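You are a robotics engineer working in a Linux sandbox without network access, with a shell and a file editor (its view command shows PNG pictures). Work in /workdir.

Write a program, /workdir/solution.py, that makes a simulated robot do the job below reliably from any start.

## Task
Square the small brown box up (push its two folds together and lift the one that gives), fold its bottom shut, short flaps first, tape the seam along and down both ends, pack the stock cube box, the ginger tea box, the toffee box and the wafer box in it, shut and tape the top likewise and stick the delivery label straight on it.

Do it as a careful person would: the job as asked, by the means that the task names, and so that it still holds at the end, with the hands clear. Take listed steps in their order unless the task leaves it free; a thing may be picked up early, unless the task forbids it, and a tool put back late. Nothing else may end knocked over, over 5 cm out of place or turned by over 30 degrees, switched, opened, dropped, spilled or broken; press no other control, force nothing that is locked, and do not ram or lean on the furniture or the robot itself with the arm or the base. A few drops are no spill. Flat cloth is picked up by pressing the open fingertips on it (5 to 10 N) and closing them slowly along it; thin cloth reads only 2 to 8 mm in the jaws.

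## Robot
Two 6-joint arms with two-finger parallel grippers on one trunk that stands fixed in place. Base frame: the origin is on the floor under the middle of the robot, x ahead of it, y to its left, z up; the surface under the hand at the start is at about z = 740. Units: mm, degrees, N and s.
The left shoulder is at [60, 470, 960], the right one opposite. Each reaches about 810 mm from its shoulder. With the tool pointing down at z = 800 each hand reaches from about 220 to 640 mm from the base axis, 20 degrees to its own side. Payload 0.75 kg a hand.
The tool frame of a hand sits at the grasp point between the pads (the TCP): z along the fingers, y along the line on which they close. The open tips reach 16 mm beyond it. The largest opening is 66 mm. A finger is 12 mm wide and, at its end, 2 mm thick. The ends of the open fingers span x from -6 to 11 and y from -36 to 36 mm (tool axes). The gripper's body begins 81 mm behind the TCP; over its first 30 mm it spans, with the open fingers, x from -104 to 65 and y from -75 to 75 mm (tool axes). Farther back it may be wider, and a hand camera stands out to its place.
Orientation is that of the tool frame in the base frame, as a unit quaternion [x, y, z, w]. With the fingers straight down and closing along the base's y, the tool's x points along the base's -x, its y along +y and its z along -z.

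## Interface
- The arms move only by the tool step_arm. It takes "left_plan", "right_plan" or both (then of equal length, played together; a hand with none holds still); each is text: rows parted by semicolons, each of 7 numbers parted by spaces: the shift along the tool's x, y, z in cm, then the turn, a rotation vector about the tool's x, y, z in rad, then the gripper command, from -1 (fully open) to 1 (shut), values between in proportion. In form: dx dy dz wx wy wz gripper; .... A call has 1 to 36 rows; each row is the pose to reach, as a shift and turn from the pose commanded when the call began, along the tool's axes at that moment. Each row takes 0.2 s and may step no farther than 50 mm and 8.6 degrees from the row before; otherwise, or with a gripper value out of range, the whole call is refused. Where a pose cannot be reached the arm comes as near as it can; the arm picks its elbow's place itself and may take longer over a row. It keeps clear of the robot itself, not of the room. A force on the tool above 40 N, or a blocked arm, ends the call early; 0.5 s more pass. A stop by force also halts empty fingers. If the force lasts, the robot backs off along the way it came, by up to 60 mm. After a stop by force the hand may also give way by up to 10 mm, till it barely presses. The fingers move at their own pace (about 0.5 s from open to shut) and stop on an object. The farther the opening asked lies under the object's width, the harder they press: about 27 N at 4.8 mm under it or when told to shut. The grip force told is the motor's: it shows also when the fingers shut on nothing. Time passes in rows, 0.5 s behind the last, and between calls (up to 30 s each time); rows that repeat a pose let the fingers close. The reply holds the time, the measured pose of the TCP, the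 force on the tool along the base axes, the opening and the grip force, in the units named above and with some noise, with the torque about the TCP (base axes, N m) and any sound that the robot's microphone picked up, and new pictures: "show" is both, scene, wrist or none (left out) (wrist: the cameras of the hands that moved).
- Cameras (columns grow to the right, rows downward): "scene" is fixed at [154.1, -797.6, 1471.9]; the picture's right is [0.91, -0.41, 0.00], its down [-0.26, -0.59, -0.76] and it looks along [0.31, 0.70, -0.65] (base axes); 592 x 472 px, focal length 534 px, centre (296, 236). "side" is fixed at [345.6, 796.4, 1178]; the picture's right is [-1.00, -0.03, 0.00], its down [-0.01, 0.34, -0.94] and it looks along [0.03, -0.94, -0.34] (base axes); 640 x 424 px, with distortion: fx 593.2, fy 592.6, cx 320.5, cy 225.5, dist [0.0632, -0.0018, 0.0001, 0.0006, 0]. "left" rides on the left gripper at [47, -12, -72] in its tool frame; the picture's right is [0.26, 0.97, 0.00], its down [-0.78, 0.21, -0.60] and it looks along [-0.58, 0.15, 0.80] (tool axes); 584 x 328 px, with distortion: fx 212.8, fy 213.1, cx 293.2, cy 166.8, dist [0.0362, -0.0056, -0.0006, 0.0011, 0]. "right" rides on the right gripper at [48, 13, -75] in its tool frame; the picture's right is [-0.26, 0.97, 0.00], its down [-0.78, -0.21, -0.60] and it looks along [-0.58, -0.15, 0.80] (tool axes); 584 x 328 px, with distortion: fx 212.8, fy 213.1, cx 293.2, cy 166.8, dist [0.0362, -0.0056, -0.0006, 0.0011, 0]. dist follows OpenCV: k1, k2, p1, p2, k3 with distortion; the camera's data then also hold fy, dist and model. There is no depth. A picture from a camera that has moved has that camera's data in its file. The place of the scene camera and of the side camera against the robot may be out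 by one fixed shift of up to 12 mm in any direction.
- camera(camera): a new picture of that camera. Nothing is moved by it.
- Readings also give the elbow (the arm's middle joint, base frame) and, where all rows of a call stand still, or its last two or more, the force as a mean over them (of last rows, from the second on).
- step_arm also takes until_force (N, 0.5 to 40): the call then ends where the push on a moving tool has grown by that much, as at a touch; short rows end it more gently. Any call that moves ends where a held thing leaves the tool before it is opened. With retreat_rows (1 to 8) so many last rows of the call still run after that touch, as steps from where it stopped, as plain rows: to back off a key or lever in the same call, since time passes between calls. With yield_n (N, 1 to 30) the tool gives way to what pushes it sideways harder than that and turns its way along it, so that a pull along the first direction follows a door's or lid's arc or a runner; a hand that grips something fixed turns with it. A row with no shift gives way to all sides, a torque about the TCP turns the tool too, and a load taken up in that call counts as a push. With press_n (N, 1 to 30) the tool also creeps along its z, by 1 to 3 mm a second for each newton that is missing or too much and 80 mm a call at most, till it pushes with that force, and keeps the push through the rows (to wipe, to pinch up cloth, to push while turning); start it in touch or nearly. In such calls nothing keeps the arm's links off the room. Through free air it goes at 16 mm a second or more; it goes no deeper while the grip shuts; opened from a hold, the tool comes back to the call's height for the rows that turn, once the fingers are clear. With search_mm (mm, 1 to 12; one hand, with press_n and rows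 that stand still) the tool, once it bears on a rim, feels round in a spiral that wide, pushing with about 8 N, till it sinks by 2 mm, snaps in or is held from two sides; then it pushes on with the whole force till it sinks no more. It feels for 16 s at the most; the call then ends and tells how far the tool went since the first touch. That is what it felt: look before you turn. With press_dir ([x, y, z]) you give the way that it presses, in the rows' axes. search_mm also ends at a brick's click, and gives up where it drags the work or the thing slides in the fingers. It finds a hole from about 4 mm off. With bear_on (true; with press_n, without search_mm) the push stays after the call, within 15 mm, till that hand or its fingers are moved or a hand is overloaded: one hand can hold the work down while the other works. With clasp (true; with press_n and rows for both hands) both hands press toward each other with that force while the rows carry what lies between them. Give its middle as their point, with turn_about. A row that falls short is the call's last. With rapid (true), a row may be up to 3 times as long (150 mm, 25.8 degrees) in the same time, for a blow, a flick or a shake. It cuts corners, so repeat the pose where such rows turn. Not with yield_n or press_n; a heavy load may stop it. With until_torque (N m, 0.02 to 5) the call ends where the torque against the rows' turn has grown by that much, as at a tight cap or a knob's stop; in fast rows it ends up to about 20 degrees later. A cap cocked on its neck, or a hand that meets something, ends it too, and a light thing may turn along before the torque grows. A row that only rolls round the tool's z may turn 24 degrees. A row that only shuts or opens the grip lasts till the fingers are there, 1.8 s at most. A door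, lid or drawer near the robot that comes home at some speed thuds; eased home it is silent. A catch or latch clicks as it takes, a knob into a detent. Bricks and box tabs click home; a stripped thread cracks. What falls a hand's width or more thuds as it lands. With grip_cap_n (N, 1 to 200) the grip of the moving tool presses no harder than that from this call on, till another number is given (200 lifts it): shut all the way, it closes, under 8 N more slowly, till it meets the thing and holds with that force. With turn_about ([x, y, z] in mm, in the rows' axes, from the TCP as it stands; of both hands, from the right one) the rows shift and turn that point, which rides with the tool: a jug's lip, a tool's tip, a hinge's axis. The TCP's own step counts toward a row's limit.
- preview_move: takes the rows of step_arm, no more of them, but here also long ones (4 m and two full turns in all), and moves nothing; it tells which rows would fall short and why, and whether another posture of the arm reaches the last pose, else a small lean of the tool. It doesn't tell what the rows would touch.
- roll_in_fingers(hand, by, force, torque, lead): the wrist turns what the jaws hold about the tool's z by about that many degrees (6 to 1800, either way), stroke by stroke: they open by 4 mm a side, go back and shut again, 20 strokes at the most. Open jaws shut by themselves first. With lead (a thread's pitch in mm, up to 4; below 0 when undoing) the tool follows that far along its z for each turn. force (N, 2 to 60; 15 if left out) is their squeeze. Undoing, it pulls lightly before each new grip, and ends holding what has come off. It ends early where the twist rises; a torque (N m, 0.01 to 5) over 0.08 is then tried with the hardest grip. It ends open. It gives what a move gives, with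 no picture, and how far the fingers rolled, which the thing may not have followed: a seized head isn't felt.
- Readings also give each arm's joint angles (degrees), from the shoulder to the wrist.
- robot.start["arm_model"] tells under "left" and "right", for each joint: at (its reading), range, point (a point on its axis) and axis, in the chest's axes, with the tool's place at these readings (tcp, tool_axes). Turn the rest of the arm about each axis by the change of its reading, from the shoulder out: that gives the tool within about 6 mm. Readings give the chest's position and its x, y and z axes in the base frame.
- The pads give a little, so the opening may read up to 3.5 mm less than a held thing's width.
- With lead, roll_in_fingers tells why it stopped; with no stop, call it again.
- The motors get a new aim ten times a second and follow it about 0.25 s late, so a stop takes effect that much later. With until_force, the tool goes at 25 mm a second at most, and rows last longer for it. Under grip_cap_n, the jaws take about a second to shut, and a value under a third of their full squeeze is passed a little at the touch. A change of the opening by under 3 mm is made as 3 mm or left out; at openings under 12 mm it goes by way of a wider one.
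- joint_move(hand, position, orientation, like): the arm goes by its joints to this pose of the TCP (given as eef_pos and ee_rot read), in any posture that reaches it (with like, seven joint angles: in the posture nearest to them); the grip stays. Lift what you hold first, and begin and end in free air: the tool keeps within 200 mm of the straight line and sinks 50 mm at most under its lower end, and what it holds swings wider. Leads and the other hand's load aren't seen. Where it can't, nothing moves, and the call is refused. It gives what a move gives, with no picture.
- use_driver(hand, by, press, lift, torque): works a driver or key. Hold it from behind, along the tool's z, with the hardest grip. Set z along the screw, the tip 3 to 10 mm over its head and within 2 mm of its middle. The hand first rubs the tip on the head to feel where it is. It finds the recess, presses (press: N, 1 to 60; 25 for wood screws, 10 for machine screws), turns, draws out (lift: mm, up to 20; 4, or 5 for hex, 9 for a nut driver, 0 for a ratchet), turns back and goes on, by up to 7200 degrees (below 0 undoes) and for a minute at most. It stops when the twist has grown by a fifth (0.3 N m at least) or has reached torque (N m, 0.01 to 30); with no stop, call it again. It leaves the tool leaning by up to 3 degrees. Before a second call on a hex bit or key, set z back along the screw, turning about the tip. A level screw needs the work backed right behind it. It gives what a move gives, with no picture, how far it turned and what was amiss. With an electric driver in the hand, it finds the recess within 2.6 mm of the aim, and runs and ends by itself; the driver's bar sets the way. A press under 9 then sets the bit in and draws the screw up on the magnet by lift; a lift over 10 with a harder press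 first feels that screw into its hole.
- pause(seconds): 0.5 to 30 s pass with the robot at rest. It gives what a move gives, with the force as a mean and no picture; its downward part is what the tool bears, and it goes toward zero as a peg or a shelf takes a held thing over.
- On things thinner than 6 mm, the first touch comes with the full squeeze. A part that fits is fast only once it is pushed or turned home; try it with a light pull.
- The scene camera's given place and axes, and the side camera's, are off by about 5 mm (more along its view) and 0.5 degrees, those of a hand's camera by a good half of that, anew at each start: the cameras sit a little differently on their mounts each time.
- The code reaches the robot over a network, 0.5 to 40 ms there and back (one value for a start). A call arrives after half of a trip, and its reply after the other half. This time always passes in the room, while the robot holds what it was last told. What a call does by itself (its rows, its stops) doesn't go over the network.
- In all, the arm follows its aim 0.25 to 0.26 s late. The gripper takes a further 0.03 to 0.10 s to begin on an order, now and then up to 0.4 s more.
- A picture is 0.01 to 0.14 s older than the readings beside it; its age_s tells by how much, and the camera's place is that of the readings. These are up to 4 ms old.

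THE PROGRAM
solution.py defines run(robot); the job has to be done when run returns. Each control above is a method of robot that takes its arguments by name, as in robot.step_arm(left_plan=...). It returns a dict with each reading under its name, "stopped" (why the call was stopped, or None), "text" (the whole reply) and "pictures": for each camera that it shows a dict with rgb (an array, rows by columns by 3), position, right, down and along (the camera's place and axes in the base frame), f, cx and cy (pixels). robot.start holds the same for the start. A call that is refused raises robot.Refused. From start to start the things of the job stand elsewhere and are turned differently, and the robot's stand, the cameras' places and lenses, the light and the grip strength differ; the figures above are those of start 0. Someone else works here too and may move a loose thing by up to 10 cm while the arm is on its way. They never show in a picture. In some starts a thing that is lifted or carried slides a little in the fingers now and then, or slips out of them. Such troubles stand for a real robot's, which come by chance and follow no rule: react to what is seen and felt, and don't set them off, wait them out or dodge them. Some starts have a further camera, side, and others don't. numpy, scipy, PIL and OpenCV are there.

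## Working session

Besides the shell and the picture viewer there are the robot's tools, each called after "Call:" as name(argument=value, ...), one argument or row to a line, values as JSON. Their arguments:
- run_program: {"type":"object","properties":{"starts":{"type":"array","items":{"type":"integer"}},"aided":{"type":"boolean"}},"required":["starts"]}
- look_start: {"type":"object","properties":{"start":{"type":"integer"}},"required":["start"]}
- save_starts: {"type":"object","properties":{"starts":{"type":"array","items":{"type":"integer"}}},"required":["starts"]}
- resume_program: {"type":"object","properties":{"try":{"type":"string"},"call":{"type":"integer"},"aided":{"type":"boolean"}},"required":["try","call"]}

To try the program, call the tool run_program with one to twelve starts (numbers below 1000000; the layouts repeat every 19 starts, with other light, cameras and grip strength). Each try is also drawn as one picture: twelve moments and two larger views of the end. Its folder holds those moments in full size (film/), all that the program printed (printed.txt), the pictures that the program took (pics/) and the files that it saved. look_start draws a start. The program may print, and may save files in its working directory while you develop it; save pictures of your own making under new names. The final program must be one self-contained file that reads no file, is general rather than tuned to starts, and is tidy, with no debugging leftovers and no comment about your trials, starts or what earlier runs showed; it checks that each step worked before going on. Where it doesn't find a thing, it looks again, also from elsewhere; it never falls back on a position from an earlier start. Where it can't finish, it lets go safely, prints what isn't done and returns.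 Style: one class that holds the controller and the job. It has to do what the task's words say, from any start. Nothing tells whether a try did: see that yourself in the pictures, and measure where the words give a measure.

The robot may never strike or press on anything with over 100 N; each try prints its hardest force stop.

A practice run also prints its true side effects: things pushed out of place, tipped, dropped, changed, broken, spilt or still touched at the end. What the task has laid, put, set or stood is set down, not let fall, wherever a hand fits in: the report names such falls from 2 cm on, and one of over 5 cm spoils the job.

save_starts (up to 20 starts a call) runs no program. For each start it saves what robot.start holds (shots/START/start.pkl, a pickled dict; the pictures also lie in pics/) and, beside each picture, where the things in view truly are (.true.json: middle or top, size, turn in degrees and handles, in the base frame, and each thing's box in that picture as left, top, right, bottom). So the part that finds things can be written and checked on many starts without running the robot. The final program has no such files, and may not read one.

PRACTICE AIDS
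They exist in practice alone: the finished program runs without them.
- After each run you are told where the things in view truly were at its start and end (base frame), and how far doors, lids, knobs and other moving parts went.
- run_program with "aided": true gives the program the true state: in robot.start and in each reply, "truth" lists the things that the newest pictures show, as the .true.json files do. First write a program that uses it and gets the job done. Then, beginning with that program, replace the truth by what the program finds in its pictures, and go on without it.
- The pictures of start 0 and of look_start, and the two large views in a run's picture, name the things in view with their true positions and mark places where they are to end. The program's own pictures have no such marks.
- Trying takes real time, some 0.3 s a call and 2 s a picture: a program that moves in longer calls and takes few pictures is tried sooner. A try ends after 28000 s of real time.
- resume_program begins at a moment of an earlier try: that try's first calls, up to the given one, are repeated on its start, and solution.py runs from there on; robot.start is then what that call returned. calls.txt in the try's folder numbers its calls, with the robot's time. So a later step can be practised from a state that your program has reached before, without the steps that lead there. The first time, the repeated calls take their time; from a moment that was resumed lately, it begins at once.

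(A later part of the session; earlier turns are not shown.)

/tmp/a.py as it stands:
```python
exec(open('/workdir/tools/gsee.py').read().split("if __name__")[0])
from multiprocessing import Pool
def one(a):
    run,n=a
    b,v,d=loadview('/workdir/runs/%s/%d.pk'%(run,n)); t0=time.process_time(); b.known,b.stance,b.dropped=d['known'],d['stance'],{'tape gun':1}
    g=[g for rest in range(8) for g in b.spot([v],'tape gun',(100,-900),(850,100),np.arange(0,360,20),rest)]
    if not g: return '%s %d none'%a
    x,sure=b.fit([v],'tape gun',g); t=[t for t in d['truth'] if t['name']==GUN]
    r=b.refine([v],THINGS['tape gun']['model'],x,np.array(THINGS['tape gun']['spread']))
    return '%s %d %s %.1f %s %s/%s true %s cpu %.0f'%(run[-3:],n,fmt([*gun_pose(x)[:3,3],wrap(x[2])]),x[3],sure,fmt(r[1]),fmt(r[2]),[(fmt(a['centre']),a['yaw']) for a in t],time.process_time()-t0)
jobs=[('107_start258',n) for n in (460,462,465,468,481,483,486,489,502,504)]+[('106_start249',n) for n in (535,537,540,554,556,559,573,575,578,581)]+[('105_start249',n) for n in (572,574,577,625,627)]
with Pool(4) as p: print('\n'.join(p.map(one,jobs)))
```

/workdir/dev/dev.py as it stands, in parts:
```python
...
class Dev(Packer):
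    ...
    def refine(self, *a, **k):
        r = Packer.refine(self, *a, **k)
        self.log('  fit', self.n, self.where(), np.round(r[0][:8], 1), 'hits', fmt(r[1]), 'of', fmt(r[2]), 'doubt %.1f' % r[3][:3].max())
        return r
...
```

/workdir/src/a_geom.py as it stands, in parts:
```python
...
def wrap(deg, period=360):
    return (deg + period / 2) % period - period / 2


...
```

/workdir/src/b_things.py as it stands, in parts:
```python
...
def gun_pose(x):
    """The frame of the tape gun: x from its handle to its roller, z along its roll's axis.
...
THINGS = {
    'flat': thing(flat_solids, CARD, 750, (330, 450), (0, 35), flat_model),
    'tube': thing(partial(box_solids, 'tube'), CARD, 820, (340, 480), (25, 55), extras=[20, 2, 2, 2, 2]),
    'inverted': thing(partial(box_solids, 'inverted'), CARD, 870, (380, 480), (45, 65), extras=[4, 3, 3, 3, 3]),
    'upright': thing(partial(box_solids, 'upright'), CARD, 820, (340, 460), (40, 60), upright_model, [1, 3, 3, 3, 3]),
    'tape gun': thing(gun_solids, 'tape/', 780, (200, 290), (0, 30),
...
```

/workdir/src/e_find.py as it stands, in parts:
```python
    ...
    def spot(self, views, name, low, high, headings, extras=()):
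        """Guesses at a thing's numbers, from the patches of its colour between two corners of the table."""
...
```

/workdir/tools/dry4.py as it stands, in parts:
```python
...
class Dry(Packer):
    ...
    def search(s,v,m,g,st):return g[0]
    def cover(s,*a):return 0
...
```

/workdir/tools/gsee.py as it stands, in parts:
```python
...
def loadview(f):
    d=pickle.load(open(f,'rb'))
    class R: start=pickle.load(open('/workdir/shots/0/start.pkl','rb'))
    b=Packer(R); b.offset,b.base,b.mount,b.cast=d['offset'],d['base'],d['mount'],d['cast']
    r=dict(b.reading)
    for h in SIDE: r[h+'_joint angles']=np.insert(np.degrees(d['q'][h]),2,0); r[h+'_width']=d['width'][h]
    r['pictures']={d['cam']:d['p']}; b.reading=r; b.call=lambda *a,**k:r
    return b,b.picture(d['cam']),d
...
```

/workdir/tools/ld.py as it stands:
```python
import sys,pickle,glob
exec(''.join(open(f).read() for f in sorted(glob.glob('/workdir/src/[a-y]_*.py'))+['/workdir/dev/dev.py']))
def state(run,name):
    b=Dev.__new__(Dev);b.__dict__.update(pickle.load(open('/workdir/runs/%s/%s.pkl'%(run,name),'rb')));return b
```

```bash
cd /workdir && cat src/d_look.py src/e_find.py
```

```text
    # -------------------------------------------------------------- looking

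    def viewpoints(self, hand, target, distance, slant, ignore=(), headings=(0, 360), below=-17, count=300):
        """Postures from which the hand's camera has a free sight of a point, so many degrees below its axis."""
        found, chance, solids = [], self.random.uniform, self.obstacles(ignore)
        theirs, sizes = self.balls(OTHER[hand], self.wanted[OTHER[hand]])
        for _ in range(count):
            along = lean(rot(UP, chance(*headings)) @ EX, chance(*slant))
            eye = target - chance(*distance) * along
            camera = pose(eye, rot(along, chance(0, 360)) @ axes(along, x=EX) @ rot(EX, below))
            postures = [q for q in self.postures(hand, camera @ inv(self.mount[hand]))
                        if self.ease(q[None]) > 10 and abs(q[4]) > .35]
            sight = np.linspace(eye, target - 70 * along, 12)
            if postures and (np.linalg.norm(sight[:, None] - theirs, axis=2) - sizes).min() > 30 \
                    and all(block_distance(sight, solid).min() > 15 for solid in solids):
                found += postures
        found = np.reshape(found, (-1, 6))
        return found[(self.clearance(hand, found, opening=OPEN) > 35) & (found[:, 2] < 2.5)] if len(found) else found

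    def picture(self, hand):
        """A view from a hand's camera: straightened, sorted by colour, with the arms marked as hiding it."""
        shot = self.call('camera', camera=hand)['pictures'][hand]
        view = dict(hand=hand, joints=self.joints(hand), focus=np.array([shot['f'], shot.get('fy', shot['f'])]),
                    centre=np.array([shot['cx'], shot['cy']]) - .5)
        lens = np.vstack([np.column_stack([np.diag(view['focus']), view['centre']]), UP])
        rgb = cv2.undistort(shot['rgb'], lens, np.array(shot.get('dist', [0] * 5), float)).astype(np.float32)
        colours = view['colours'] = classify(rgb, self.cast.setdefault(hand, colour_cast(rgb)), hand in self.dazzled)
        fingers = np.vstack([(FINGER + [0, self.reading[hand + '_width'] / 2, 0]) * [1, s, 1] for s in (1, -1)])
        fingers = outline(view, project(view, self.mount[hand], fingers), np.arange(len(fingers)).reshape(2, -1))[0]
        other, (height, width) = OTHER[hand], colours.shape
        centres, radii = self.balls(other, self.joints(other), held=np.zeros((0, 4)))
        centres = apply(inv(self.camera(view)), centres[0])
        sight = rays(view, np.stack(np.meshgrid(np.arange(1.5, width, 4), np.arange(1.5, height, 4)), -1))
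        beside = np.sqrt(np.abs((centres ** 2).sum(1) - np.maximum(sight @ centres.T, 0) ** 2)) - radii
        beside = cv2.resize(beside.min(-1), (width, height))
        plain = grown(~grown(~np.isin(colours, [COLOURS.index('grey'), COLOURS.index('dark')]) & (fingers == 0), 2), 3)
        vivid = np.isin(colours, [COLOURS.index(name) for name in ('yellow', 'green', 'red', 'blue')])
        hidden = ~vivid & ((fingers > 0) | (beside < -2)) | plain & (grown(fingers, 20) | (beside < 30))
        colours[hidden | grown(rgb.max(-1) == 0, 2)] = COLOURS.index('hidden')
        return dict(view, logs=np.log(cv2.GaussianBlur(rgb, (0, 0), 1) + 12),
                    layers=[*cv2.split(chroma(rgb, .4)), rgb[..., 1] / 500])

    def camera(self, view):
        return self.tool(view['hand'], view['joints']) @ self.mount[view['hand']]

    def shows(self, view, points, colours):
        """For each of some points, whether a view has one of these colours there."""
        pixels = project(view, self.camera(view), points).T[::-1]
        found = map_coordinates(view['colours'], pixels, order=0, cval=COLOURS.index('hidden'))
        return np.isin(found, [COLOURS.index(colour) for colour in colours.split()])

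    def drawn(self, views, model):
        """The pixels of a model's corners in each view, and for each look the rows of its shapes."""
        shapes = [shape for look in model for shape in model[look]]
        rows = iter(np.split(np.arange(sum(map(len, shapes))), np.cumsum([len(shape) for shape in shapes])))
        pixels = np.array([project(view, self.camera(view), np.vstack(shapes)) for view in views])
        return pixels, {look: [next(rows) for _ in model[look]] for look in model}

    def cover(self, views, model):
        """The sum of the evidence that a model covers."""
        pixels, groups = self.drawn(views, model)
        total = 0
        for (view, seen), look in itertools.product(zip(views, pixels), groups):
            mask = outline(view, seen, groups[look])[0]
            total += cv2.mean(evidence(view, look), mask)[0] * cv2.countNonZero(mask)
        return total

    def search(self, views, model, guesses, steps):
        """The parameters, climbed to from the best of some guesses, with which a model covers most evidence.

        Those from the fifth on are the angles of flaps, which may hardly show: they change only for a clear gain.
        """
        def worth(x):
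            return self.cover(views, model(x)) - np.minimum(40 * np.abs(x - guesses[0])[4:], 350).sum()
        results = []
        for score, x in sorted(((worth(x), x) for x in guesses), key=lambda r: -r[0])[:3]:
            for scale in (1, .5, .25, .12):
                before = None
                while before != score:
                    before = score
                    for step in np.vstack([np.diag(steps), -np.diag(steps)]) * scale:
                        trial = worth(x + step) if step.any() else score
                        if trial > score + 2:
                            score, x = trial, x + step
            results.append((score, np.array(x, float)))
        return max(results, key=lambda r: r[0])[1]

    def refine(self, views, model, x, spread, prior=None, widths=(10, 6, 3, 2)):
        """Fits a model's outline to the edges in the views.

        Gives its numbers, for each view how many edge points it hit and sought, and how unsure each number is.
        """
        prior = x if prior is None else prior
        for width in widths:
            pixels, groups = self.drawn(views, model(x))
            slopes = np.stack([self.drawn(views, model(x + d))[0] - pixels for d in .01 * np.eye(len(x))], -1) / .01
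            found = [(k, *edges(view, look, pixels[k], groups[look], width))
                     for k, view in enumerate(views) for look in groups]
            misses = np.concatenate([A @ pixels[k].ravel() - b for k, A, b, _ in found])
            J = np.vstack([A @ slopes[k].reshape(-1, len(x)) for k, A, _, _ in found])
            step, stiff = np.zeros(len(x)), (max(width / 3, 1) / np.array(spread, float)) ** 2
            for scale in (1, .5, .3, .25, .25):
                weighted = J.T / (1 + ((misses + J @ step) / (scale * width)) ** 2)
                step = -np.linalg.solve(weighted @ J + np.diag(stiff), weighted @ misses + stiff * (x - prior))
            x = x + step
        owners = np.concatenate([[k] * len(b) for k, _, b, _ in found]).astype(int)
        hits = np.bincount(owners, np.abs(misses + J @ step) < 1.5, len(views))
        sought = np.bincount([k for k, *_ in found], [sought for *_, sought in found])
        return x, hits, sought, np.sqrt(np.diag(np.linalg.inv(weighted @ J + np.diag(stiff))))

    def blobs(self, views, look, height, low, high):
        """Where patches of a look lie at some height, within these bounds of x and y."""
        found = []
        for view in views:
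            camera = self.camera(view)
            patches = cv2.erode((evidence(view, look) > 0).astype(np.uint8), None)
            _, _, stats, middles = cv2.connectedComponentsWithStats(patches)
            for sight in rays(view, middles[1:][stats[1:, 4] > 40]) @ camera[:3, :3].T:
                point = (camera[:3, 3] + sight * (height - camera[2, 3]) / min(sight[2], -.01))[:2]
                if (point > low).all() and (point < high).all():
                    found.append(point)
        return found

    # -------------------------------------------------------------- finding things

    def note(self, name, x):
        """Keeps what is known of a thing; the box is one thing in whichever stance."""
        self.known[name] = np.array(x, float)
        if name in STANCES:
            self.stance = name
        self.solids['box' if name in STANCES else name] = THINGS[name]['solids'](self.known[name])

    def fit(self, views, name, guesses, loosely=False):
        """A thing's numbers as some views show them, and whether its outline matches them well.

        Fitted loosely, the box's flaps may be far from where they were.
        """
        model, spread = THINGS[name]['model'], np.array(THINGS[name]['spread'])
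        x = self.search(views, model, guesses, np.r_[20, 20, 10, np.where(spread[3:] > (2 if loosely else 10), 24, 0)])
        x, hits, sought, doubt = self.refine(views, model, x, spread)
        return x, hits.sum() > max(.5 * sought.sum(), 12) and doubt[:3].max() < 2

    def discount_tape(self, views):
        """Takes the tape on the box for card in some views, lest it pass for the gun's roll."""
        pixels, groups = self.drawn(views, THINGS[self.stance]['model'](self.known[self.stance]))
        for view, seen in zip(views, pixels):
            on_box = grown(outline(view, seen, groups[CARD])[0], 4) & (view['colours'] == COLOURS.index('tape'))
            view['colours'][on_box] = COLOURS.index('card')

    def spot(self, views, name, low, high, headings, extras=()):
        """Guesses at a thing's numbers, from the patches of its colour between two corners of the table."""
        if 'tape gun' in self.dropped:
            self.discount_tape(views)
        patches = self.blobs(views, THINGS[name]['look'], THINGS[name]['height'], low, high)
        guesses = [np.r_[p, a, extras] for p in patches for a in headings]
        if name == 'tape gun':
            return [np.r_[apply(gun_pose(x), -ROLL - 34 * EY * (round(x[3]) == 1))[:2], x[2:]] for x in guesses]
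        return guesses

    def see(self, hand, name, here=False, otherwise=None):
        """Finds a thing anew with a hand's camera: from where that is, if here, and else or then from elsewhere.

        For the box, otherwise gives the angles that some flaps have if they are not as they should be.
        """
        kind, before, views, fallen = THINGS[name], self.known[name], [], name in self.dropped and not here
        x = before
        for attempt in range(4):
            wider = 60 * attempt + 140 * fallen
            if attempt or not here:
                if attempt > 1 and OTHER[hand] not in self.busy:
                    self.park(OTHER[hand])
                fan = 22 + 15 * attempt if name in BOX_HEIGHT else 180
                places = self.viewpoints(hand, np.r_[x[:2], kind['height']],
                                         np.add(kind['distance'], [140 * (fallen and not attempt), wider]),
                                         np.add(kind['slant'], [0, 5 * attempt]),
                                         ('box' if name in (*STANCES, 'label') else name,),
                                         heading(x[:2] - SHOULDER[hand][:2]) + np.array([-fan, fan]))
                places = [q for q in places if all(apart(self.tool(hand, q), self.tool(hand, view['joints']))[1] > 35
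                                                   for view in views)]
                if not places:
                    continue
                self.opening[hand] = OPEN
                self.go_to_any(hand, places, 4 * (name in STANCES))
            views = views[-1:] + [self.picture(hand)]
            turns = (0, 45, 90, 135) if name in GOODS else before[2] + np.arange(-20, 340 if fallen else 21, 20)
            area = before[:2] + np.array([[-1], [1]]) * (130 + wider + 100 * fallen)
            rests = range(kind['rests'] if attempt or fallen else 0) or [before[3:]]
            guesses = [before] + [guess for rest in rests for guess in self.spot(views, name, *area, turns, rest)]
            guesses += [with_flaps(guess, otherwise) for guess in guesses if otherwise]
            x, sure = self.fit(views, name, guesses, attempt > 1)
            if sure:
                self.note(name, x)
                return x
            x = x if self.cover(views, kind['model'](x)) > 50 else before
        if fallen:
            self.seek(name)
        raise RuntimeError('the %s is not to be seen' % ('box' if name in STANCES else name))

    def seek(self, name):
        """Looks over the whole table for a thing that has fallen, and notes its likeliest place."""
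        views = self.overview(self.random.uniform(-60, 60))
        guesses = [guess for rest in range(THINGS[name]['rests'])
                   for guess in self.spot(views, name, (100, -900), (950, 600), range(0, 360, 30), rest)]
        if guesses:
            self.note(name, self.fit(views, name, guesses)[0])

    def unmoved(self, hand, name):
        """Whether, seen from where a hand is, a thing still stands where it was found."""
        kind, before = THINGS[name], self.known[name]
        x, hits, sought, _ = self.refine([self.picture(hand)], kind['model'], before, np.minimum(kind['spread'], 4),
                                         widths=(16, 8, 4, 3))
        return hits[0] >= .3 * sought[0] - 3 and np.linalg.norm(x[:2] - before[:2]) < (16 if name in STANCES else 8)

    def adjust(self, views, x, widths):
        """Fits the flat carton's place and the errors of both arms and their cameras to views of the carton."""
        def model(x):
            for hand, errors in zip(SIDE, x[3:].reshape(2, 15)):
                self.offset[hand], self.base[hand] = np.radians(errors[:6]), errors[6:9]
                turn = cv2.Rodrigues(np.radians(errors[12:]))[0]
                self.mount[hand] = shifted(MOUNT[hand], errors[9:12]) @ pose(R=turn)
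            return flat_model(x)
        spread = [1e4] * 3 + [.8, .8, .8, 3, 3, 3, 12, 5, 5, 5, 4, 4, .3, .3, .3] * 2
        x, hits, sought, _ = self.refine(views, model, x, spread, np.r_[x[:3], np.zeros(30)], widths)
        model(x)
        return x, hits / np.maximum(sought, 1)

    def overview(self, shift):
        """Pictures of the whole table from both hands, high above it."""
        def above(hand, pitch):
            R = rot(EY, -pitch) @ rot(UP, -15 * SIDE[hand]) @ DOWN
            return pose([310 + 2 * pitch, 230 * SIDE[hand] - 100 + shift, 1110], R)
        views = []
        for hand in sorted(SIDE, key=lambda h: -self.arm_gap(h, self.postures(h, above(h, -5))[0])[0]):
            self.reach(hand, [above(hand, -5), above(hand, 15)])
        for pitch in (-5, 15):
            self.move({hand: [above(hand, pitch)] * 2 for hand in SIDE})
            views += [self.picture(hand) for hand in SIDE]
        return views

    def tour(self, hand, target, count=7):
        """Pictures of a point from postures that differ as much as they can."""
        places = self.viewpoints(hand, target, (200, 430), (0, 55), ('unseen',), count=1200)
        chosen, views = [self.wanted[hand]], []
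        for _ in range(min(count, len(places))):
            novelty = np.linalg.norm((places[:, None] - chosen) * [2, 2, 2, 1, 1.5, .7], axis=2).min(1)
            chosen.append(places[novelty.argmax()])
        chosen = chosen[1:]
        while chosen:
            self.travel(hand, chosen.pop(np.argmin([np.abs(q - self.wanted[hand]).sum() for q in chosen])))
            views.append(self.picture(hand))
        return views

    def table_edges(self, views):
        """How near to the robot and how far to the left the table top reaches."""
        grid = np.mgrid[150:700:5, -600:560:5, TABLE:TABLE + 1].reshape(3, -1).T
        top = grid[sum(self.shows(view, grid, 'table') - .6 * ~self.shows(view, grid, 'hidden') for view in views) > 0]
        return np.percentile(top[:, 0], 1), np.percentile(top[:, 1], 99)

    def survey(self):
        """Calibrates both arms on the flat carton's outline, and finds everything on the table."""
        self.solids['unseen'] = [block(pose(), [STAND, -800, 700], [900, 600, 830]),
                                 block(pose(), [640, -800, 700], [900, 600, 1050])]
        views = self.overview(self.random.uniform(-60, 60) if self.cast else 0)
        guesses = self.spot(views, 'flat', (120, -600), (680, 100), range(-135, -40, 30))
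        if not guesses:
            raise RuntimeError('the flat box is not to be seen')
        x = np.r_[self.search(views, flat_model, guesses, [24, 24, 12]), np.zeros(30)]
        x, _ = self.adjust(views, x, (40, 30, 20, 10, 5, 3))
        for hand in SIDE:
            self.park(OTHER[hand])
            views += self.tour(hand, apply(lying(x), [-60 * SIDE[hand], 0, 0]))
        x, shares = self.adjust(views, x, (30, 20, 10, 5, 3, 2, 2))
        if np.sort(shares)[2] < .35 - .04 * self.setbacks:
            raise RuntimeError('the pictures of the flat box do not agree')
        self.note('flat', x[:3])
        if self.dazzled == {'left'}:
            views[:4] = views[1:4:2] + self.overview(250)[1::2]
        self.table = self.table_edges(views[:4])
        self.find_things(views)
        del self.solids['unseen']

    def find_things(self, views):
        """Finds the things round the carton: of the patches with a thing's colour, one that also has its outline."""
        areas = {'tape gun': ((200, -850), (780, -200), (-30, 0, 30, 60), 0),
                 'feeder': ((380, -150), (780, self.table[1]), (-30, 0, 30)),
                 'leaflet': ((550, -750), (1100, 250), (-30, 0, 30)),
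                 **{name: ((170, -220), (740, 480), (0, 45, 90, 135), 0) for name in GOODS}}
        for name, area in areas.items():
            model = feeder_model if name == 'feeder' else THINGS[name]['model']
            guesses, fits = self.spot(views[:4], name, *area), []
            while guesses and len(fits) < 4 and not any(sure for _, sure in fits):
                rough = self.search(views[:4], model, guesses, np.r_[24, 24, 12, np.zeros(len(guesses[0]) - 3)])
                fits.append(self.fit(views, name, [rough]))
                guesses = [guess for guess in guesses if math.dist(guess[:2], rough[:2]) > 120 and name != 'leaflet']
            if fits:
                self.note(name, max(fits, key=lambda fit: fit[1])[0])
            elif name != 'leaflet':
                raise RuntimeError('the %s is not to be seen' % name)
```

```bash
cd /workdir && sed -n 380,795p src/g_job.py
```

```text
                self.note_flaps({flap: 68})
                self.see('right', self.stance, otherwise={flap: 10})
                if apart(before, self.box())[0] > 26:
                    self.note_flaps({flap: 20})
        if self.known[self.stance][[4 + NEAR, 4 + FAR]].min() < 45:
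            raise RuntimeError('the short flaps do not stay folded')

    def line_up(self, within):
        """Slides the box to where it is shut, the more exactly the worse the arms get at it where it stands."""
        merit = least(self.sealing(self.stance, self.known[self.stance])) - 10 * self.setbacks
        self.slide(self.bench, within if merit > 3 else 15 if merit > -10 else 9)

    def fold_in(self):
        """Folds the short upper flaps, and the left one over them so that it keeps them down."""
        self.fold_short_flaps()
        self.line_up(22)
        x = self.known[self.stance]
        fold, hold = self.folding_left(self.stance, x, x[3])[0], holding_short(self.box())
        self.together({'left': fold, 'right': hold}, (OPEN, OPEN))
        self.move({'right': hold[1]})
        self.move({'right': hold[2:]}, mm=6, deg=3)
        self.move({'right': shifted(hold[3], -np.clip(2 + 1.5 * self.pressing('right', -UP), 2, 11) * UP)}, mm=3)
        self.move({'left': fold[1]}, mm=15)
        self.move({'left': fold[2:6]}, mm=7)
        self.move({'right': [shifted(hold[3], 30 * UP), back(shifted(hold[3], 30 * UP), 100)]})
        self.move({'left': fold[6]}, mm=7)
        jammed = self.pressing('left', -UP) > 24
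        self.move({'left': fold[11 if jammed else 7:]}, mm=7 if jammed else 10)
        self.move({'left': shifted(fold[-1], [-30, 190, 30])})
        if jammed:
            self.note_flaps({NEAR: 50, FAR: 50} if self.setbacks % 2 else {})
            raise RuntimeError('the long flap has jammed on a short one')
        self.note_flaps({NEAR: 85, FAR: 85, LEFT: 43})
        self.see('right', self.stance)

    def shut(self):
        """Folds the upper flaps, and leaves the left hand holding them down."""
        if self.known[self.stance][[4 + NEAR, 4 + FAR]].mean() < 76 or self.known[self.stance][4 + LEFT] < 20:
            self.fold_in()
        self.line_up(40)
        self.fold(RIGHT)
        self.note_flaps({RIGHT: 90})
        self.busy = {'right'}
        hold, _ = self.closing(self.box())
        self.opening['left'] = OPEN
        self.reach('left', hold, ('box',))
        self.move({'left': hold[1:]}, mm=7)
        self.move({'right': shifted(self.aim('right'), self.box()[:3, :3] @ [0, -60, 100])})
        self.busy = {'left'}
        self.note_flaps(dict.fromkeys(range(4), 90))
        level = 33 < self.pressing('left', -UP) < 48
        if not level or all(self.see('right', self.stance, otherwise={RIGHT: a})[4 + RIGHT] < 70 for a in (45, 90)):
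            raise RuntimeError('the long flaps are not down')

    def see_gun(self, again=False):
        """Finds how the gun sits in the jaws: roughly by its colours, then by its edges. It seldom slides again."""
        def gun(s):
            return shifted(about([2, 0, 4], UP, s[4]) @ about([2, 0, 4], EY, s[0]), s[1:4]) @ inv(gun_grip(11))

        def misfit(s, width):
            pixels = project(view, self.mount['right'], apply(gun(s), GUN_EDGES))
            misses = map_coordinates(to_edge, pixels.T[::-1], order=1, cval=1.3 * width)
            slid = again * min((((s - self.seat) / [.8, 1, 2, 1, 9]) ** 2).sum(), 30)
            return slid + ((s / [20, 3, 2, 3, 1.5]) ** 2).sum() - np.exp(-(misses / width) ** 2).sum()
        view = self.picture('right')
        slopes = [cv2.Sobel(1000 * view['logs'], -1, *axis).astype(np.int16) for axis in ((1, 0), (0, 1))]
        to_edge = cv2.distanceTransform(255 - cv2.Canny(*slopes, 110, 260, L2gradient=True), cv2.DIST_L2, 0)
        rough = self.search([view], lambda s: gun_model(self.at('right') @ gun(s)),
                            [np.r_[a, 2, 0, 0, 1] for a in range(-42, 31, 6)], [3, 3, 2, 0, 0])
        fits = [rough + [a, x + a / 2, y, z + a, 0]
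                for a in range(-8, 9, 2) for x, y, z in itertools.product((-2, 0, 2), repeat=3)]
        for width, count in ((5, 14), (3, 8), (1.7, 4)):
            fits = sorted(fits, key=partial(misfit, width=width))[:count] + [self.seat]
            fits = [minimize(misfit, s, width, options=dict(eps=.03, maxiter=25)).x for s in fits]
        found = min(fits, key=partial(misfit, width=1.7))
        self.seat = found if misfit(found, 1.7) < -.3 * len(GUN_EDGES) else rough
        self.grip = inv(gun(self.seat * [1, 1, 1, 1, 0]))

    def find_gun(self):
        """Finds the gun, and brings it to its place if it has fallen or lies where it cannot be taken for taping."""
        def merit(x):
            return self.choose('right', partial(gun_picking, x, 15), GUN_LIFTS, ('tape gun', 'table'), 44)[1]
        x = self.see('right', 'tape gun')
        if self.gun_home is None or 'tape gun' not in self.dropped and np.abs(x - self.gun_home).max() > 35:
            shifts = [(11 + abs(ahead) / 20 + abs(turn) / 3, x + [ahead, 0, turn, 0])
                      for ahead in (0, 30, -30) for turn in (0, 9, 16, 22, -12)]
            (self.gun_home,), _ = self.best([(0, x)] + shifts, merit)
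        for _ in range(6):
            x = self.known['tape gun']
            away = wrap(self.gun_home - x, np.array([9999, 9999, 360, 99]))
            if np.abs(away / [2, 2, 1, .1]).max() < (8 if merit(x) > 0 else 3):
                break
            self.dropped['tape gun'] = 'right'
            if not self.fetch_gun(x, away):
                self.rake_gun(x)
        if self.known['tape gun'][3] > .5:
            raise RuntimeError('the tape gun does not lie on its side')
        self.dropped.pop('tape gun', None)

    def fetch_gun(self, x, away):
        """Draws the gun to its place, or lifts it there if it must be turned round or over; tells whether it could."""
        def way(script, *option):
            return script(self.known['tape gun'], *option)
        drawing = [(along / 10 + abs(slant) / 6 - turn / 60, x + away, along, slant, turn) for turn in (180, 0)
                   for along, slant in ((0, 0), (0, 24), (40, -15), (90, -25), (90, 0), (100, 32))]
        hanging = [(abs(along - 70) / 5 + abs(slant) / 5 + abs(around) / 90, AT_HAND, along, slant, turn, around)
                   for along in (70, 90, 45) for slant in (0, 20, -20)
                   for turn in (0, 180) for around in (0, 360, -360)]
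        free = x[3] < .5 and abs(away[2]) < 115 and self.gun_room(x, away) > -5
        means = (free, gun_drawing, drawing, 100), (x[3] < 1.5, gun_hanging, hanging, 15)
        for suits, script, options, force in means:
            if suits and self.choose('right', partial(way, script), options, ('tape gun', 'table'), 44)[1] > -12:
                self.draw('right', 'tape gun', partial(way, script), options, 22, 44, force)
                return True
        return False

    def gun_room(self, x, step):
        """The gun's least distance from the box while it is drawn from x by a step."""
        return min(gap(solid, self.solids['box'])
                   for share in (.3, .6, 1) for solid in gun_solids(x + share * step)[2:])

    def rake_gun(self, x):
        """Drags the gun by its roll to where it can be gripped. If it stands on edge, this tips it over."""
        top = apply(gun_pose(x), ROLL) + 25 * UP
        if x[3] > 1.5:
            across = max((side * gun_pose(x)[:3, 2] for side in (1, -1)),
                         key=lambda across: min(self.gun_room(x, np.r_[-110 * across, 0]), 0))
            self.drag('tape gun', top + 29 * UP - 14 * across, -85 * across, range(-180, 180, 30), 10)
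        else:
            def merit(pull):
                return max(self.rate('right', dragging(top + 22 * unit(pull), pull, turn), ('tape gun', 'table'), 0)[0]
                           for turn in range(-180, 180, 30)) + min(self.gun_room(x, np.r_[pull, 0]), 0)
            pulls = [rot(UP, toward) @ EX * 110 for toward in range(0, 360, 30)]
            (pull,), _ = self.best([(math.dist(x[:2] + pull[:2], AT_HAND[:2]) / 8, pull) for pull in pulls], merit)
            self.drag('tape gun', top + 22 * unit(pull), pull, range(-180, 180, 30), 11)
        self.see('right', 'tape gun')

    def take_gun(self):
        """Brings the gun to the far end of the box, and tells whether it sits well enough in the hand to tape with."""
        course = partial(self.course, self.stance, self.known[self.stance])
        self.find_gun()
        costs = {slant: 38 - slant - course(gun_grip(slant))[1] for slant in (15, 11, 7)}
        options = [(costs[slant] + cost, slant, *lift) for slant in costs for cost, *lift in GUN_LIFTS]
        self.take('right', 'tape gun', lambda *o: gun_picking(self.known['tape gun'], *o), options, 22, 44, 100)
        G = gun_pose(self.known['tape gun'])
        self.grip = inv(G) @ self.aim('right') @ pose((inv(self.aim('right')) @ self.at('right'))[:3, 3] * [1, 0, 1])
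        self.held['right'], self.load['right'] = gun_load(self.grip)
        self.move({'right': self.holding['right'][1][3:]}, mm=8, deg=3)
        self.reach('right', course(self.grip)[0], ('box',))
        self.see_gun()
        return any(path[0, 4] * self.wanted['right'][4] > 0 and self.ease(path) > 3
                   for path in self.ways('right', course(self.grip)[0]))

    def roll(self, steps, mm=6, pried=0):
        """Takes the gun through some steps, and gives what was heard: tape rips as it is laid, and snaps when cut."""
        grip, self.heard = about(self.grip[:3, 3], UP, pried) @ self.grip, ''
        self.move({'right': [taping(self.box(), *step) @ grip for step in steps]}, mm=mm, deg=3)
        return self.heard

    def pried(self, width):
        """The degrees by which the gun has given way, from how far it pries the jaws open beyond this width."""
        return np.clip(4.7 * (self.reading['right_width'] - width), 0, 18)

    def roll_on(self, steps, width):
        """Rolls along an end of the box, again and harder till the tape takes, and gives where the roller met it."""
        before, (x, *first), (_, *last) = steps
        end = np.sign(x)
        for harder in (0, 3, 6):
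            taken = 'rip' in self.roll([before, (x - end * harder, *first)], 4, -end * self.pried(width))
            pried = -end * self.pried(width)
            gun = self.at('right') @ inv(self.grip) @ about(self.grip[:3, 3], UP, -pried)
            wall, _, z = apply(inv(self.box()) @ gun, ROLLER)
            aim = wall - end * (11 + harder)
            if 'rip' in self.roll([(aim, z + 5, *first[1:]), (aim, *last)], 4, pried) and taken or harder == 6:
                return wall
            self.roll([(before[0] + 5 * end, *last), (before[0] + 5 * end, *first)], 8, pried)

    def land(self, steps, width):
        """Sets the roller on the seam and rolls it on, again and farther in if it catches behind the flaps' ends."""
        *down, last = steps
        for farther in (0, 12, 24):
            self.roll([*[(x - farther, *rest) for x, *rest in down], last])
            if self.pried(width) < 6:
                return
        raise RuntimeError('the roller has caught on the box')

    def cut(self, steps, width):
        """Tips the blade onto the tape, deeper each time until it snaps, and tells whether it did."""
        return any('snap' in self.roll([(x + deeper, *rest) for x, *rest in steps], 6, self.pried(width))
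                   for deeper in (0, 4, 8))

    def tape(self):
        """Runs the gun up the far end, along the seam and down the near end, and cuts the tape there."""
        for _ in range(2):
            if self.take_gun():
                break
            self.put_back('right')
        else:
            raise RuntimeError('the arm cannot take the gun round the box as it sits in the hand')
        steps, width = taping_steps(self.stance, self.grip), self.reading['right_width']
        self.roll(steps['come'], mm=10)
        farther = .7 * np.clip(self.roll_on(steps['up'], width) - 126, -10, 5)
        self.note(self.stance, np.r_[apply(self.box(), farther * EX)[:2], self.known[self.stance][2:]])
        self.roll(steps['over'])
        self.see_gun(again=True)
        steps = taping_steps(self.stance, self.grip)
        self.land(steps['start'], width)
        aside, _ = self.choose('left', partial(holding_aside, self.aim('left'), self.box()),
                               [(turn / 2, turn) for turn in range(0, 33, 8)], ('box',))
        self.move({'left': aside[1:]}, mm=10)
        self.roll(steps['along'])
        self.roll(steps['round'])
        self.see_gun(again=True)
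        self.roll_on(steps['down'], width)
        cut = self.cut(steps['cut'], width)
        self.roll(steps['off'], mm=10)
        self.move({'left': [aside[2], back(aside[2], 100)]})
        self.busy.clear()
        self.put_back('right')
        if not cut:
            raise RuntimeError('the tape was not cut')

    def taped(self, end, looks=3):
        """Whether there is tape down the far (1) or near end (-1), or along the seam (0). Glare may spoil one look."""
        B = self.box()
        if end:
            points = np.linspace([113.5 * end, 0, 43], [113.5 * end, 0, 21], 6)
            slant, headings = (30, 55), heading(-end * B[:3, 0]) + np.array([-35, 35])
        else:
            points, slant, headings = np.linspace([-95, 0, TOP], [95, 0, TOP], 20), (10, 45), (0, 360)
        places = self.viewpoints('right', apply(B, points.mean(0)), (180, 280), slant, ('box',), headings, 22, 1000)
        if not len(places):
            raise RuntimeError('the tape is not to be seen')
        self.opening['right'], seen, found, tried = OPEN, False, False, []
        for _ in range(looks):
            self.go_to_any('right', [q for q in places if all(np.abs(q - p)[:3].max() > .2 for p in tried)] or places)
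            tried.append(self.wanted['right'])
            view = self.picture('right')
            pixels = np.array([project(view, self.camera(view), apply(B, points + y * EY))
                               for y in (-7, 7, -52, 52)]).T[::-1]
            hue = map_coordinates(cv2.blur(view['layers'][0] - view['layers'][1], (3, 3)), pixels, order=1)
            light = np.log(map_coordinates(view['layers'][2], pixels, order=1) + .02)
            visible = map_coordinates(view['colours'] != COLOURS.index('hidden'), pixels, order=0).all(1)
            browner, brighter = (shade[:, :2].min(1) - shade[:, 2:].max(1) for shade in (hue, light))
            seen, found = seen | visible, found | visible & ((browner > .12) | (brighter > .1))
            if found.sum() > .8 * max(seen.sum(), len(points) / 2):
                return True
        return False

    def seal(self):
        """Shuts and tapes the upper end of the box, unless that is found done."""
        folded = self.known[self.stance][4 + RIGHT] > 30
        self.see('right', self.stance, otherwise={LEFT: 50, RIGHT: 50} if folded else None)
        if folded:
            if all(map(self.taped, (1, 0, -1))):
                return
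            self.note_flaps({LEFT: 50, RIGHT: 50})
        self.shut()
        self.tape()
        if not all(map(self.taped, (1, 0, -1))):
            raise RuntimeError('the tape has gaps')

    # -------------------------------------------------------------- the label

    def labelling(self):
        """The left hand's ways to peel the label off and lay it on the box, its pinch on it, and their merit."""
        def ways(turn, side):
            feeder, pinch = lying(self.known['feeder'], FEEDER_HEIGHT), label_grip(turn, side, 90)
            return peeling(feeder, label_grip(turn, side, 72)), laying(self.box() @ LABEL_PLACE, pinch), pinch

        def merit(*option):
            return least(self.rate('left', way, (touched,), 26)[0]
                         for way, touched in zip(ways(*option), ('feeder', 'box')))
        options = [(abs(turn + 15) / 5, turn, side) for turn in (0, -15, -25, -35, -45) for side in (1, -1)]
        option, found = self.best(options, merit)
        return *ways(*option), found

    def peel(self):
        """Takes the label from its feeder; the box makes way if it has to."""
        self.see('right' if 'left' in self.dazzled else 'left', 'feeder')
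        if self.labelling()[3] < GOOD:
            self.see('right', 'upright')
            self.slide(self.filling)
        way, _, pinch, _ = self.labelling()
        self.opening['left'] = 26
        self.reach('left', way, ('feeder',))
        self.settle('left')
        self.move({'left': way[1]}, mm=6)
        self.jaws('left', 0)
        self.move({'left': way[2:]}, mm=6)
        self.pinch = pinch

    def label_error(self):
        """The label's pose as seen from the place where it should lie."""
        self.note('label', [*self.laid[:2, 3], heading(self.laid[:, 0]), 12])
        return inv(self.laid) @ lying(self.see('right', 'label'), self.laid[2, 3])

    def lay_label(self):
        """Lays the label on the box without letting go of it. As it may stick, it is not lifted again."""
        self.busy = {'left'}
        self.see('right', 'upright')
        place = self.box() @ LABEL_PLACE
        lay, self.held['left'] = laying(place, self.pinch), np.array([[0, 0, 65, 50.]])
        self.reach('left', lay, ('box',))
        self.held['left'] = np.zeros((0, 4))
        if not self.unmoved('right', 'upright'):
            raise RuntimeError('the box has been moved')
        self.move({'left': lay[1:3]}, mm=6, deg=3)
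        self.laid = place

    def fix_label(self):
        """Slides the label straight, presses its far end on and lets go of it."""
        for askew in (2, 3)[self.setbacks // 2:]:
            error = self.label_error()
            if np.less(apart(error, pose()), (12, askew)).all():
                break
            self.pinch = inv(between(pose(), error, min(1, 10 / apart(error, pose())[1]))) @ self.pinch
            self.move({'left': laying(self.laid, self.pinch)[2]}, mm=4, deg=1.5)
        lay = laying(self.laid, self.pinch)
        self.dab([38])
        self.opening['left'], self.pinch = 14, None
        self.move({'left': [lay[3], lay[3]]})
        self.move({'left': lay[4]}, mm=4)
        self.move({'left': lay[5]})
        self.busy.clear()
        self.move({'right': shifted(self.aim('right'), 35 * UP)})

    def label(self):
        """Peels, lays, straightens and presses on the label, from wherever a setback has left that."""
        if self.laid is None:
            if self.pinch is None:
                self.peel()
            self.lay_label()
        if self.pinch is not None:
            self.fix_label()
        self.dab([14, -14, -42])
        self.move({'right': shifted(self.aim('right'), 60 * UP)})
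        if np.greater(apart(self.label_error(), pose()), (30, 6)).any():
            raise RuntimeError('the label lies askew')

    def dab(self, spots):
        """Presses the label on at some spots along it, and stays on the last."""
        way, _ = self.choose('right', partial(dabbing, self.laid, spots), [(0, 1), (0, -1)], ('box',), 36)
        self.opening['right'] = 36
        self.reach('right', way, ('box',))
        self.move({'right': way[1:]}, mm=6)

    # -------------------------------------------------------------- the whole job

    def let_go(self):
        """Draws the hands back from what they touch and sets down what they hold. One with the laid label stays."""
        self.busy = set() if self.pinch is None or self.laid is None else {'left'}
        hands = [hand for hand in SIDE if hand not in self.busy]
        for hand in hands:
            width = self.reading[hand + '_width']
            if self.lost(hand):
                name = self.unload(hand)
                self.dropped[name] = hand
                self.note(name, np.r_[self.at(hand)[:2, 3], self.known[name][2:]])
                self.jaws(hand, OPEN, grip_cap_n=200)
            elif hand not in self.holding and width > self.opening[hand] + 1.5:
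                self.jaws(hand, min(width + 25, OPEN), grip_cap_n=200)
            ways = [shifted(back(self.at(hand), far), up * UP) for far, up in ((50, 40), (0, 60), (50, 0))]
            ways = [T for T in ways if self.follow(hand, self.wanted[hand], [T], [6]) is not None]
            if ways and self.clearance(hand, self.wanted[hand])[0] < 20:
                self.move({hand: ways[0]}, mm=10)
        for hand in list(self.holding):
            self.put_back(hand)
        for hand in hands:
            self.park(hand)

    def steps(self):
        return [('find the things', self.survey),
                ('square the box', self.square),
                ('stand it up', self.stand_up),
                ('shut and tape its bottom', self.seal),
                ('turn it over', self.turn_over),
                *[('pack %d of the goods' % count, partial(self.pack, count)) for count in (1, 2, 3, 4)],
                ('shut and tape the top', self.seal),
                ('stick the label on', self.label)]

    def attempt(self, what, step):
        """Runs a step, and tells whether it worked."""
        try:
            step()
            return True
        except Exception as trouble:
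            print('Could not %s: %s.' % (what, trouble))
            return False

    def recover(self):
        """Clears the hands and looks for what has fallen. That may fall again, so each look begins with empty hands."""
        for _ in range(4):
            if self.attempt('let go', self.let_go) and self.attempt('find what has fallen', self.find_fallen):
                return
        self.attempt('let go', self.let_go)

    def achieve(self, what, step):
        """Runs a step, and tells whether it worked in the end. After each setback it recovers and tries again."""
        for self.setbacks in range(5):
            if self.attempt(what, step):
                return True
            self.recover()
        return False

    def work(self):
        """Does the steps in their order, as far as it can, clears the hands and tells what is not done."""
        steps = self.steps()
        while steps and self.achieve(*steps[0]):
            del steps[0]
        self.opening['left'], self.pinch = OPEN, None
        self.recover()
        undone = [what for what, _ in steps] + ['pick up the fallen %s' % name for name in self.dropped]
        if not self.attempt('let go', self.let_go):
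            undone.append('clear the hands')
        print('Not done: %s.' % ', '.join(undone) if undone else 'The box is packed, taped and labelled.')
```

```bash
cd /workdir && cp -r src bak/src107b && cat tools/gsee.py && time python3 /tmp/a.py
```

```text
# gsee.py run call...: finds the gun in these pictures, as if it had fallen
exec(open('/workdir/tools/ld.py').read())
def loadview(f):
    d=pickle.load(open(f,'rb'))
    class R: start=pickle.load(open('/workdir/shots/0/start.pkl','rb'))
    b=Packer(R); b.offset,b.base,b.mount,b.cast=d['offset'],d['base'],d['mount'],d['cast']
    r=dict(b.reading)
    for h in SIDE: r[h+'_joint angles']=np.insert(np.degrees(d['q'][h]),2,0); r[h+'_width']=d['width'][h]
    r['pictures']={d['cam']:d['p']}; b.reading=r; b.call=lambda *a,**k:r
    return b,b.picture(d['cam']),d
if __name__=='__main__':
    ims=[]
    for f in sys.argv[1:]:
        b,v,d=loadview('/workdir/runs/%s.pk'%f); t0=time.process_time()
        g=[g for rest in range(4) for g in b.spot([v],'tape gun',(100,-900),(850,-100),np.arange(0,360,20),rest)]
        if not g: print(f,'no guess'); continue
        x,sure=b.fit([v],'tape gun',g); t=[t for t in d['truth'] if t['name']==GUN]
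        m=THINGS['tape gun']['model']; r=b.refine([v],m,x,np.array(THINGS['tape gun']['spread']))
        print(f,len(g),fmt(x),sure,r[1],r[2],'cover',[int(b.cover([v],m(b.search([v],m,[a for a in g if a[3]==k],[20,20,10,0])))) for k in range(4)],'true',[(fmt(a['centre']),a['yaw'],a['tilt']) for a in t],'cpu %.1f'%(time.process_time()-t0))
        im=np.clip(np.exp(v['logs'])-12,0,255).astype(np.uint8); px,gr=b.drawn([v],m(x))
        for look in gr:
            for rows in gr[look]: cv2.polylines(im,[cv2.convexHull(px[0][rows].astype(np.int32))],True,(0,255,0),1)
        pal=np.random.default_rng(3).integers(0,255,(20,3)).astype(np.uint8)
        for n,c in dict(red=(255,0,0),tape=(160,90,0),card=(220,180,120),grey=(128,128,128),dark=(30,30,30),table=(90,110,160),white=(255,255,255),hidden=(80,0,80)).items(): pal[COLOURS.index(n)]=c
        ims.append(np.hstack([im,pal[v['colours']]]))
    cv2.imwrite('/workdir/view/a.png',np.vstack(ims)[...,::-1])
258 460 [468 -342 816 77] 5.9 True [64]/[78] true [('[466 -339 817]', 76.0)] cpu 0
258 462 [467 -343 816 77] 5.9 True [61]/[81] true [('[466 -339 817]', 76.0)] cpu 1
258 465 [471 -326 799 75] 4.0 False [32]/[80] true [('[466 -339 817]', 76.0)] cpu 0
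258 468 [468 -340 816 75] 5.9 True [46]/[74] true [('[466 -339 817]', 76.0)] cpu 0
258 481 [468 -343 815 79] 5.8 True [52]/[63] true [('[466 -339 817]', 76.0)] cpu 0
258 483 [471 -338 799 80] 4.0 True [39]/[73] true [('[466 -339 817]', 76.0)] cpu 0
258 486 [469 -341 814 79] 5.7 True [60]/[75] true [('[466 -339 817]', 76.0)] cpu 0
258 489 [473 -329 799 78] 4.0 False [31]/[104] true [('[466 -339 817]', 76.0)] cpu 0
258 502 [467 -345 817 76] 6.0 True [81]/[97] true [('[466 -339 817]', 76.0)] cpu 1
258 504 [470 -373 799 86] 4.1 False [26]/[66] true [('[466 -339 817]', 76.0)] cpu 0
249 535 [480 -167 789 29] 3.0 False [20]/[63] true [('[483 -170 814]', 32.0)] cpu 0
249 537 [518 -147 789 32] 3.0 False [23]/[67] true [('[483 -170 814]', 32.0)] cpu 0
249 540 [496 -59 767 52] 1.0 False [7]/[61] true [('[483 -170 814]', 32.0)] cpu 0
249 554 [510 -152 789 37] 3.0 False [20]/[49] true [('[483 -170 814]', 32.0)] cpu 0
249 556 [505 -159 789 44] 3.0 False [22]/[54] true [('[483 -170 814]', 32.0)] cpu 0
249 559 [398 -121 767 45] 1.0 False [9]/[67] true [('[483 -170 814]', 32.0)] cpu 0
249 573 [512 -147 789 29] 3.0 False [20]/[59] true [('[483 -170 814]', 32.0)] cpu 0
249 575 [484 -166 814 33] 5.7 True [55]/[88] true [('[483 -170 814]', 32.0)] cpu 0
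249 578 [483 -168 815 33] 5.8 True [45]/[80] true [('[483 -170 814]', 32.0)] cpu 0
249 581 [404 -162 786 19] 2.0 False [14]/[43] true [('[483 -170 814]', 32.0)] cpu 0
249 572 [502 -164 789 57] 3.0 False [26]/[57] true [('[483 -184 812]', 51.0)] cpu 0
249 574 [505 -162 789 53] 3.0 False [25]/[70] true [('[483 -184 812]', 51.0)] cpu 0
249 577 [485 -182 814 51] 5.8 True [55]/[87] true [('[483 -184 812]', 51.0)] cpu 0
249 625 [436 -242 808 50] 4.9 False [18]/[44] true [('[445 -231 789]', 50.0)] cpu 0
249 627 [449 -226 790 51] 3.1 True [60]/[76] true [('[445 -231 789]', 50.0)] cpu 0
real	0m6.277s
user	0m11.928s
sys	0m0.199s
```

```bash
cd /workdir && cat > /tmp/b.py <<'EOF'
exec(open('/workdir/tools/gsee.py').read().split("if __name__")[0])
from multiprocessing import Pool
def one(a):
    run,n=a
    b,v,d=loadview('/workdir/runs/%s/%d.pk'%(run,n)); t0=time.process_time(); b.known,b.stance,b.dropped=d['known'],d['stance'],{'tape gun':1}
    m=THINGS['tape gun']['model']; sp=np.array(THINGS['tape gun']['spread']); out=[]
    for rest in range(8):
        g=b.spot([v],'tape gun',(100,-900),(850,100),np.arange(0,360,20),rest)
        if not g: continue
        x0=b.search([v],m,g,np.r_[20,20,10,0]); x,h,s,dd=b.refine([v],m,x0,sp)
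        out.append((h.sum()-.5*s.sum(),x,h.sum(),s.sum(),b.cover([v],m(x0))))
    t=[t for t in d['truth'] if t['name']==GUN]
    a=max(out,key=lambda o:o[0]); c=max(out,key=lambda o:o[4])
    return '%s %d '%(run[-3:],n)+' | '.join('%s %.1f %d/%d cov %d'%(fmt([*gun_pose(o[1])[:3,3],wrap(o[1][2])]),o[1][3],o[2],o[3],o[4]) for o in (a,c))+' true %s %s cpu %.1f'%(fmt(t[0]['centre']),t[0]['yaw'],time.process_time()-t0)
jobs=[('107_start258',n) for n in (460,462,465,468,481,483,486,489,502,504)]+[('106_start249',n) for n in (535,537,540,554,556,559,573,575,578,581)]+[('105_start249',n) for n in (572,574,577,625,627)]
with Pool(4) as p: print('\n'.join(p.map(one,jobs)))
EOF
time python3 /tmp/b.py
```

```text
258 460 [468 -342 816 77] 5.9 68/79 cov 6037 | [467 -343 817 76] 6.1 64/78 cov 6808 true [466 -339 817] 76.0 cpu 1.2
258 462 [467 -343 816 77] 5.9 60/81 cov 7013 | [467 -343 816 77] 5.9 60/81 cov 7013 true [466 -339 817] 76.0 cpu 1.4
258 465 [468 -341 816 76] 5.9 62/95 cov 5724 | [467 -344 818 75] 6.2 63/98 cov 6163 true [466 -339 817] 76.0 cpu 1.2
258 468 [468 -339 814 74] 5.7 47/75 cov 3595 | [468 -340 816 75] 5.9 46/74 cov 3950 true [466 -339 817] 76.0 cpu 1.1
258 481 [466 -345 818 75] 6.2 52/64 cov 5259 | [466 -345 818 75] 6.2 52/64 cov 5259 true [466 -339 817] 76.0 cpu 1.2
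258 483 [469 -338 813 77] 5.5 62/79 cov 5035 | [469 -338 813 77] 5.5 62/79 cov 5035 true [466 -339 817] 76.0 cpu 1.2
258 486 [467 -344 817 76] 6.1 62/77 cov 6176 | [467 -344 817 76] 6.1 62/77 cov 6176 true [466 -339 817] 76.0 cpu 1.0
258 489 [467 -343 818 76] 6.2 69/112 cov 8746 | [467 -343 818 76] 6.2 69/112 cov 8746 true [466 -339 817] 76.0 cpu 1.1
258 502 [467 -345 818 75] 6.2 81/97 cov 8194 | [467 -345 818 75] 6.2 81/97 cov 8194 true [466 -339 817] 76.0 cpu 1.2
258 504 [470 -339 813 78] 5.6 49/73 cov 5818 | [470 -339 813 78] 5.6 49/73 cov 5818 true [466 -339 817] 76.0 cpu 1.1
249 535 [481 -169 814 33] 5.7 45/73 cov 5513 | [481 -169 814 33] 5.7 45/73 cov 5513 true [483 -170 814] 32.0 cpu 1.3
249 537 [481 -170 815 33] 5.8 40/66 cov 4665 | [481 -170 815 33] 5.8 40/66 cov 4665 true [483 -170 814] 32.0 cpu 1.2
249 540 [565 -24 808 -115] 5.0 1/17 cov 1082 | [463 -116 816 -164] 6.0 11/60 cov 6880 true [483 -170 814] 32.0 cpu 1.1
249 554 [490 -164 812 32] 5.4 33/49 cov 2765 | [481 -169 815 32] 5.9 32/49 cov 3154 true [483 -170 814] 32.0 cpu 1.3
249 556 [483 -167 814 31] 5.7 47/57 cov 4230 | [483 -167 814 31] 5.7 47/57 cov 4230 true [483 -170 814] 32.0 cpu 1.1
249 559 [694 132 786 -130] 2.0 0/0 cov 0 | [386 -159 769 -14] 0.0 7/75 cov 4729 true [483 -170 814] 32.0 cpu 1.3
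249 573 [488 -165 813 32] 5.5 40/55 cov 3234 | [488 -165 813 32] 5.5 40/55 cov 3234 true [483 -170 814] 32.0 cpu 1.3
249 575 [485 -166 813 32] 5.6 56/87 cov 5492 | [484 -166 814 33] 5.7 55/88 cov 5625 true [483 -170 814] 32.0 cpu 1.3
249 578 [483 -168 815 33] 5.8 45/80 cov 4440 | [483 -168 815 33] 5.8 45/80 cov 4440 true [483 -170 814] 32.0 cpu 1.1
249 581 [485 -168 814 34] 5.7 35/65 cov 2194 | [404 -162 786 19] 2.0 12/44 cov 2378 true [483 -170 814] 32.0 cpu 1.3
249 572 [487 -178 811 51] 5.3 51/65 cov 4488 | [487 -178 811 51] 5.3 51/65 cov 4488 true [483 -184 812] 51.0 cpu 1.3
249 574 [487 -181 811 51] 5.3 49/79 cov 4926 | [485 -182 814 50] 5.7 48/78 cov 5503 true [483 -184 812] 51.0 cpu 1.1
249 577 [485 -182 814 51] 5.8 54/86 cov 4741 | [485 -182 814 51] 5.8 54/86 cov 4741 true [483 -184 812] 51.0 cpu 1.1
249 625 [448 -228 789 51] 3.0 25/40 cov 2435 | [448 -228 789 51] 3.0 25/40 cov 2435 true [445 -231 789] 50.0 cpu 1.1
249 627 [449 -226 790 51] 3.1 58/74 cov 5753 | [449 -226 790 51] 3.1 58/74 cov 5753 true [445 -231 789] 50.0 cpu 1.1
real	0m16.741s
user	0m32.557s
sys	0m0.255s
```

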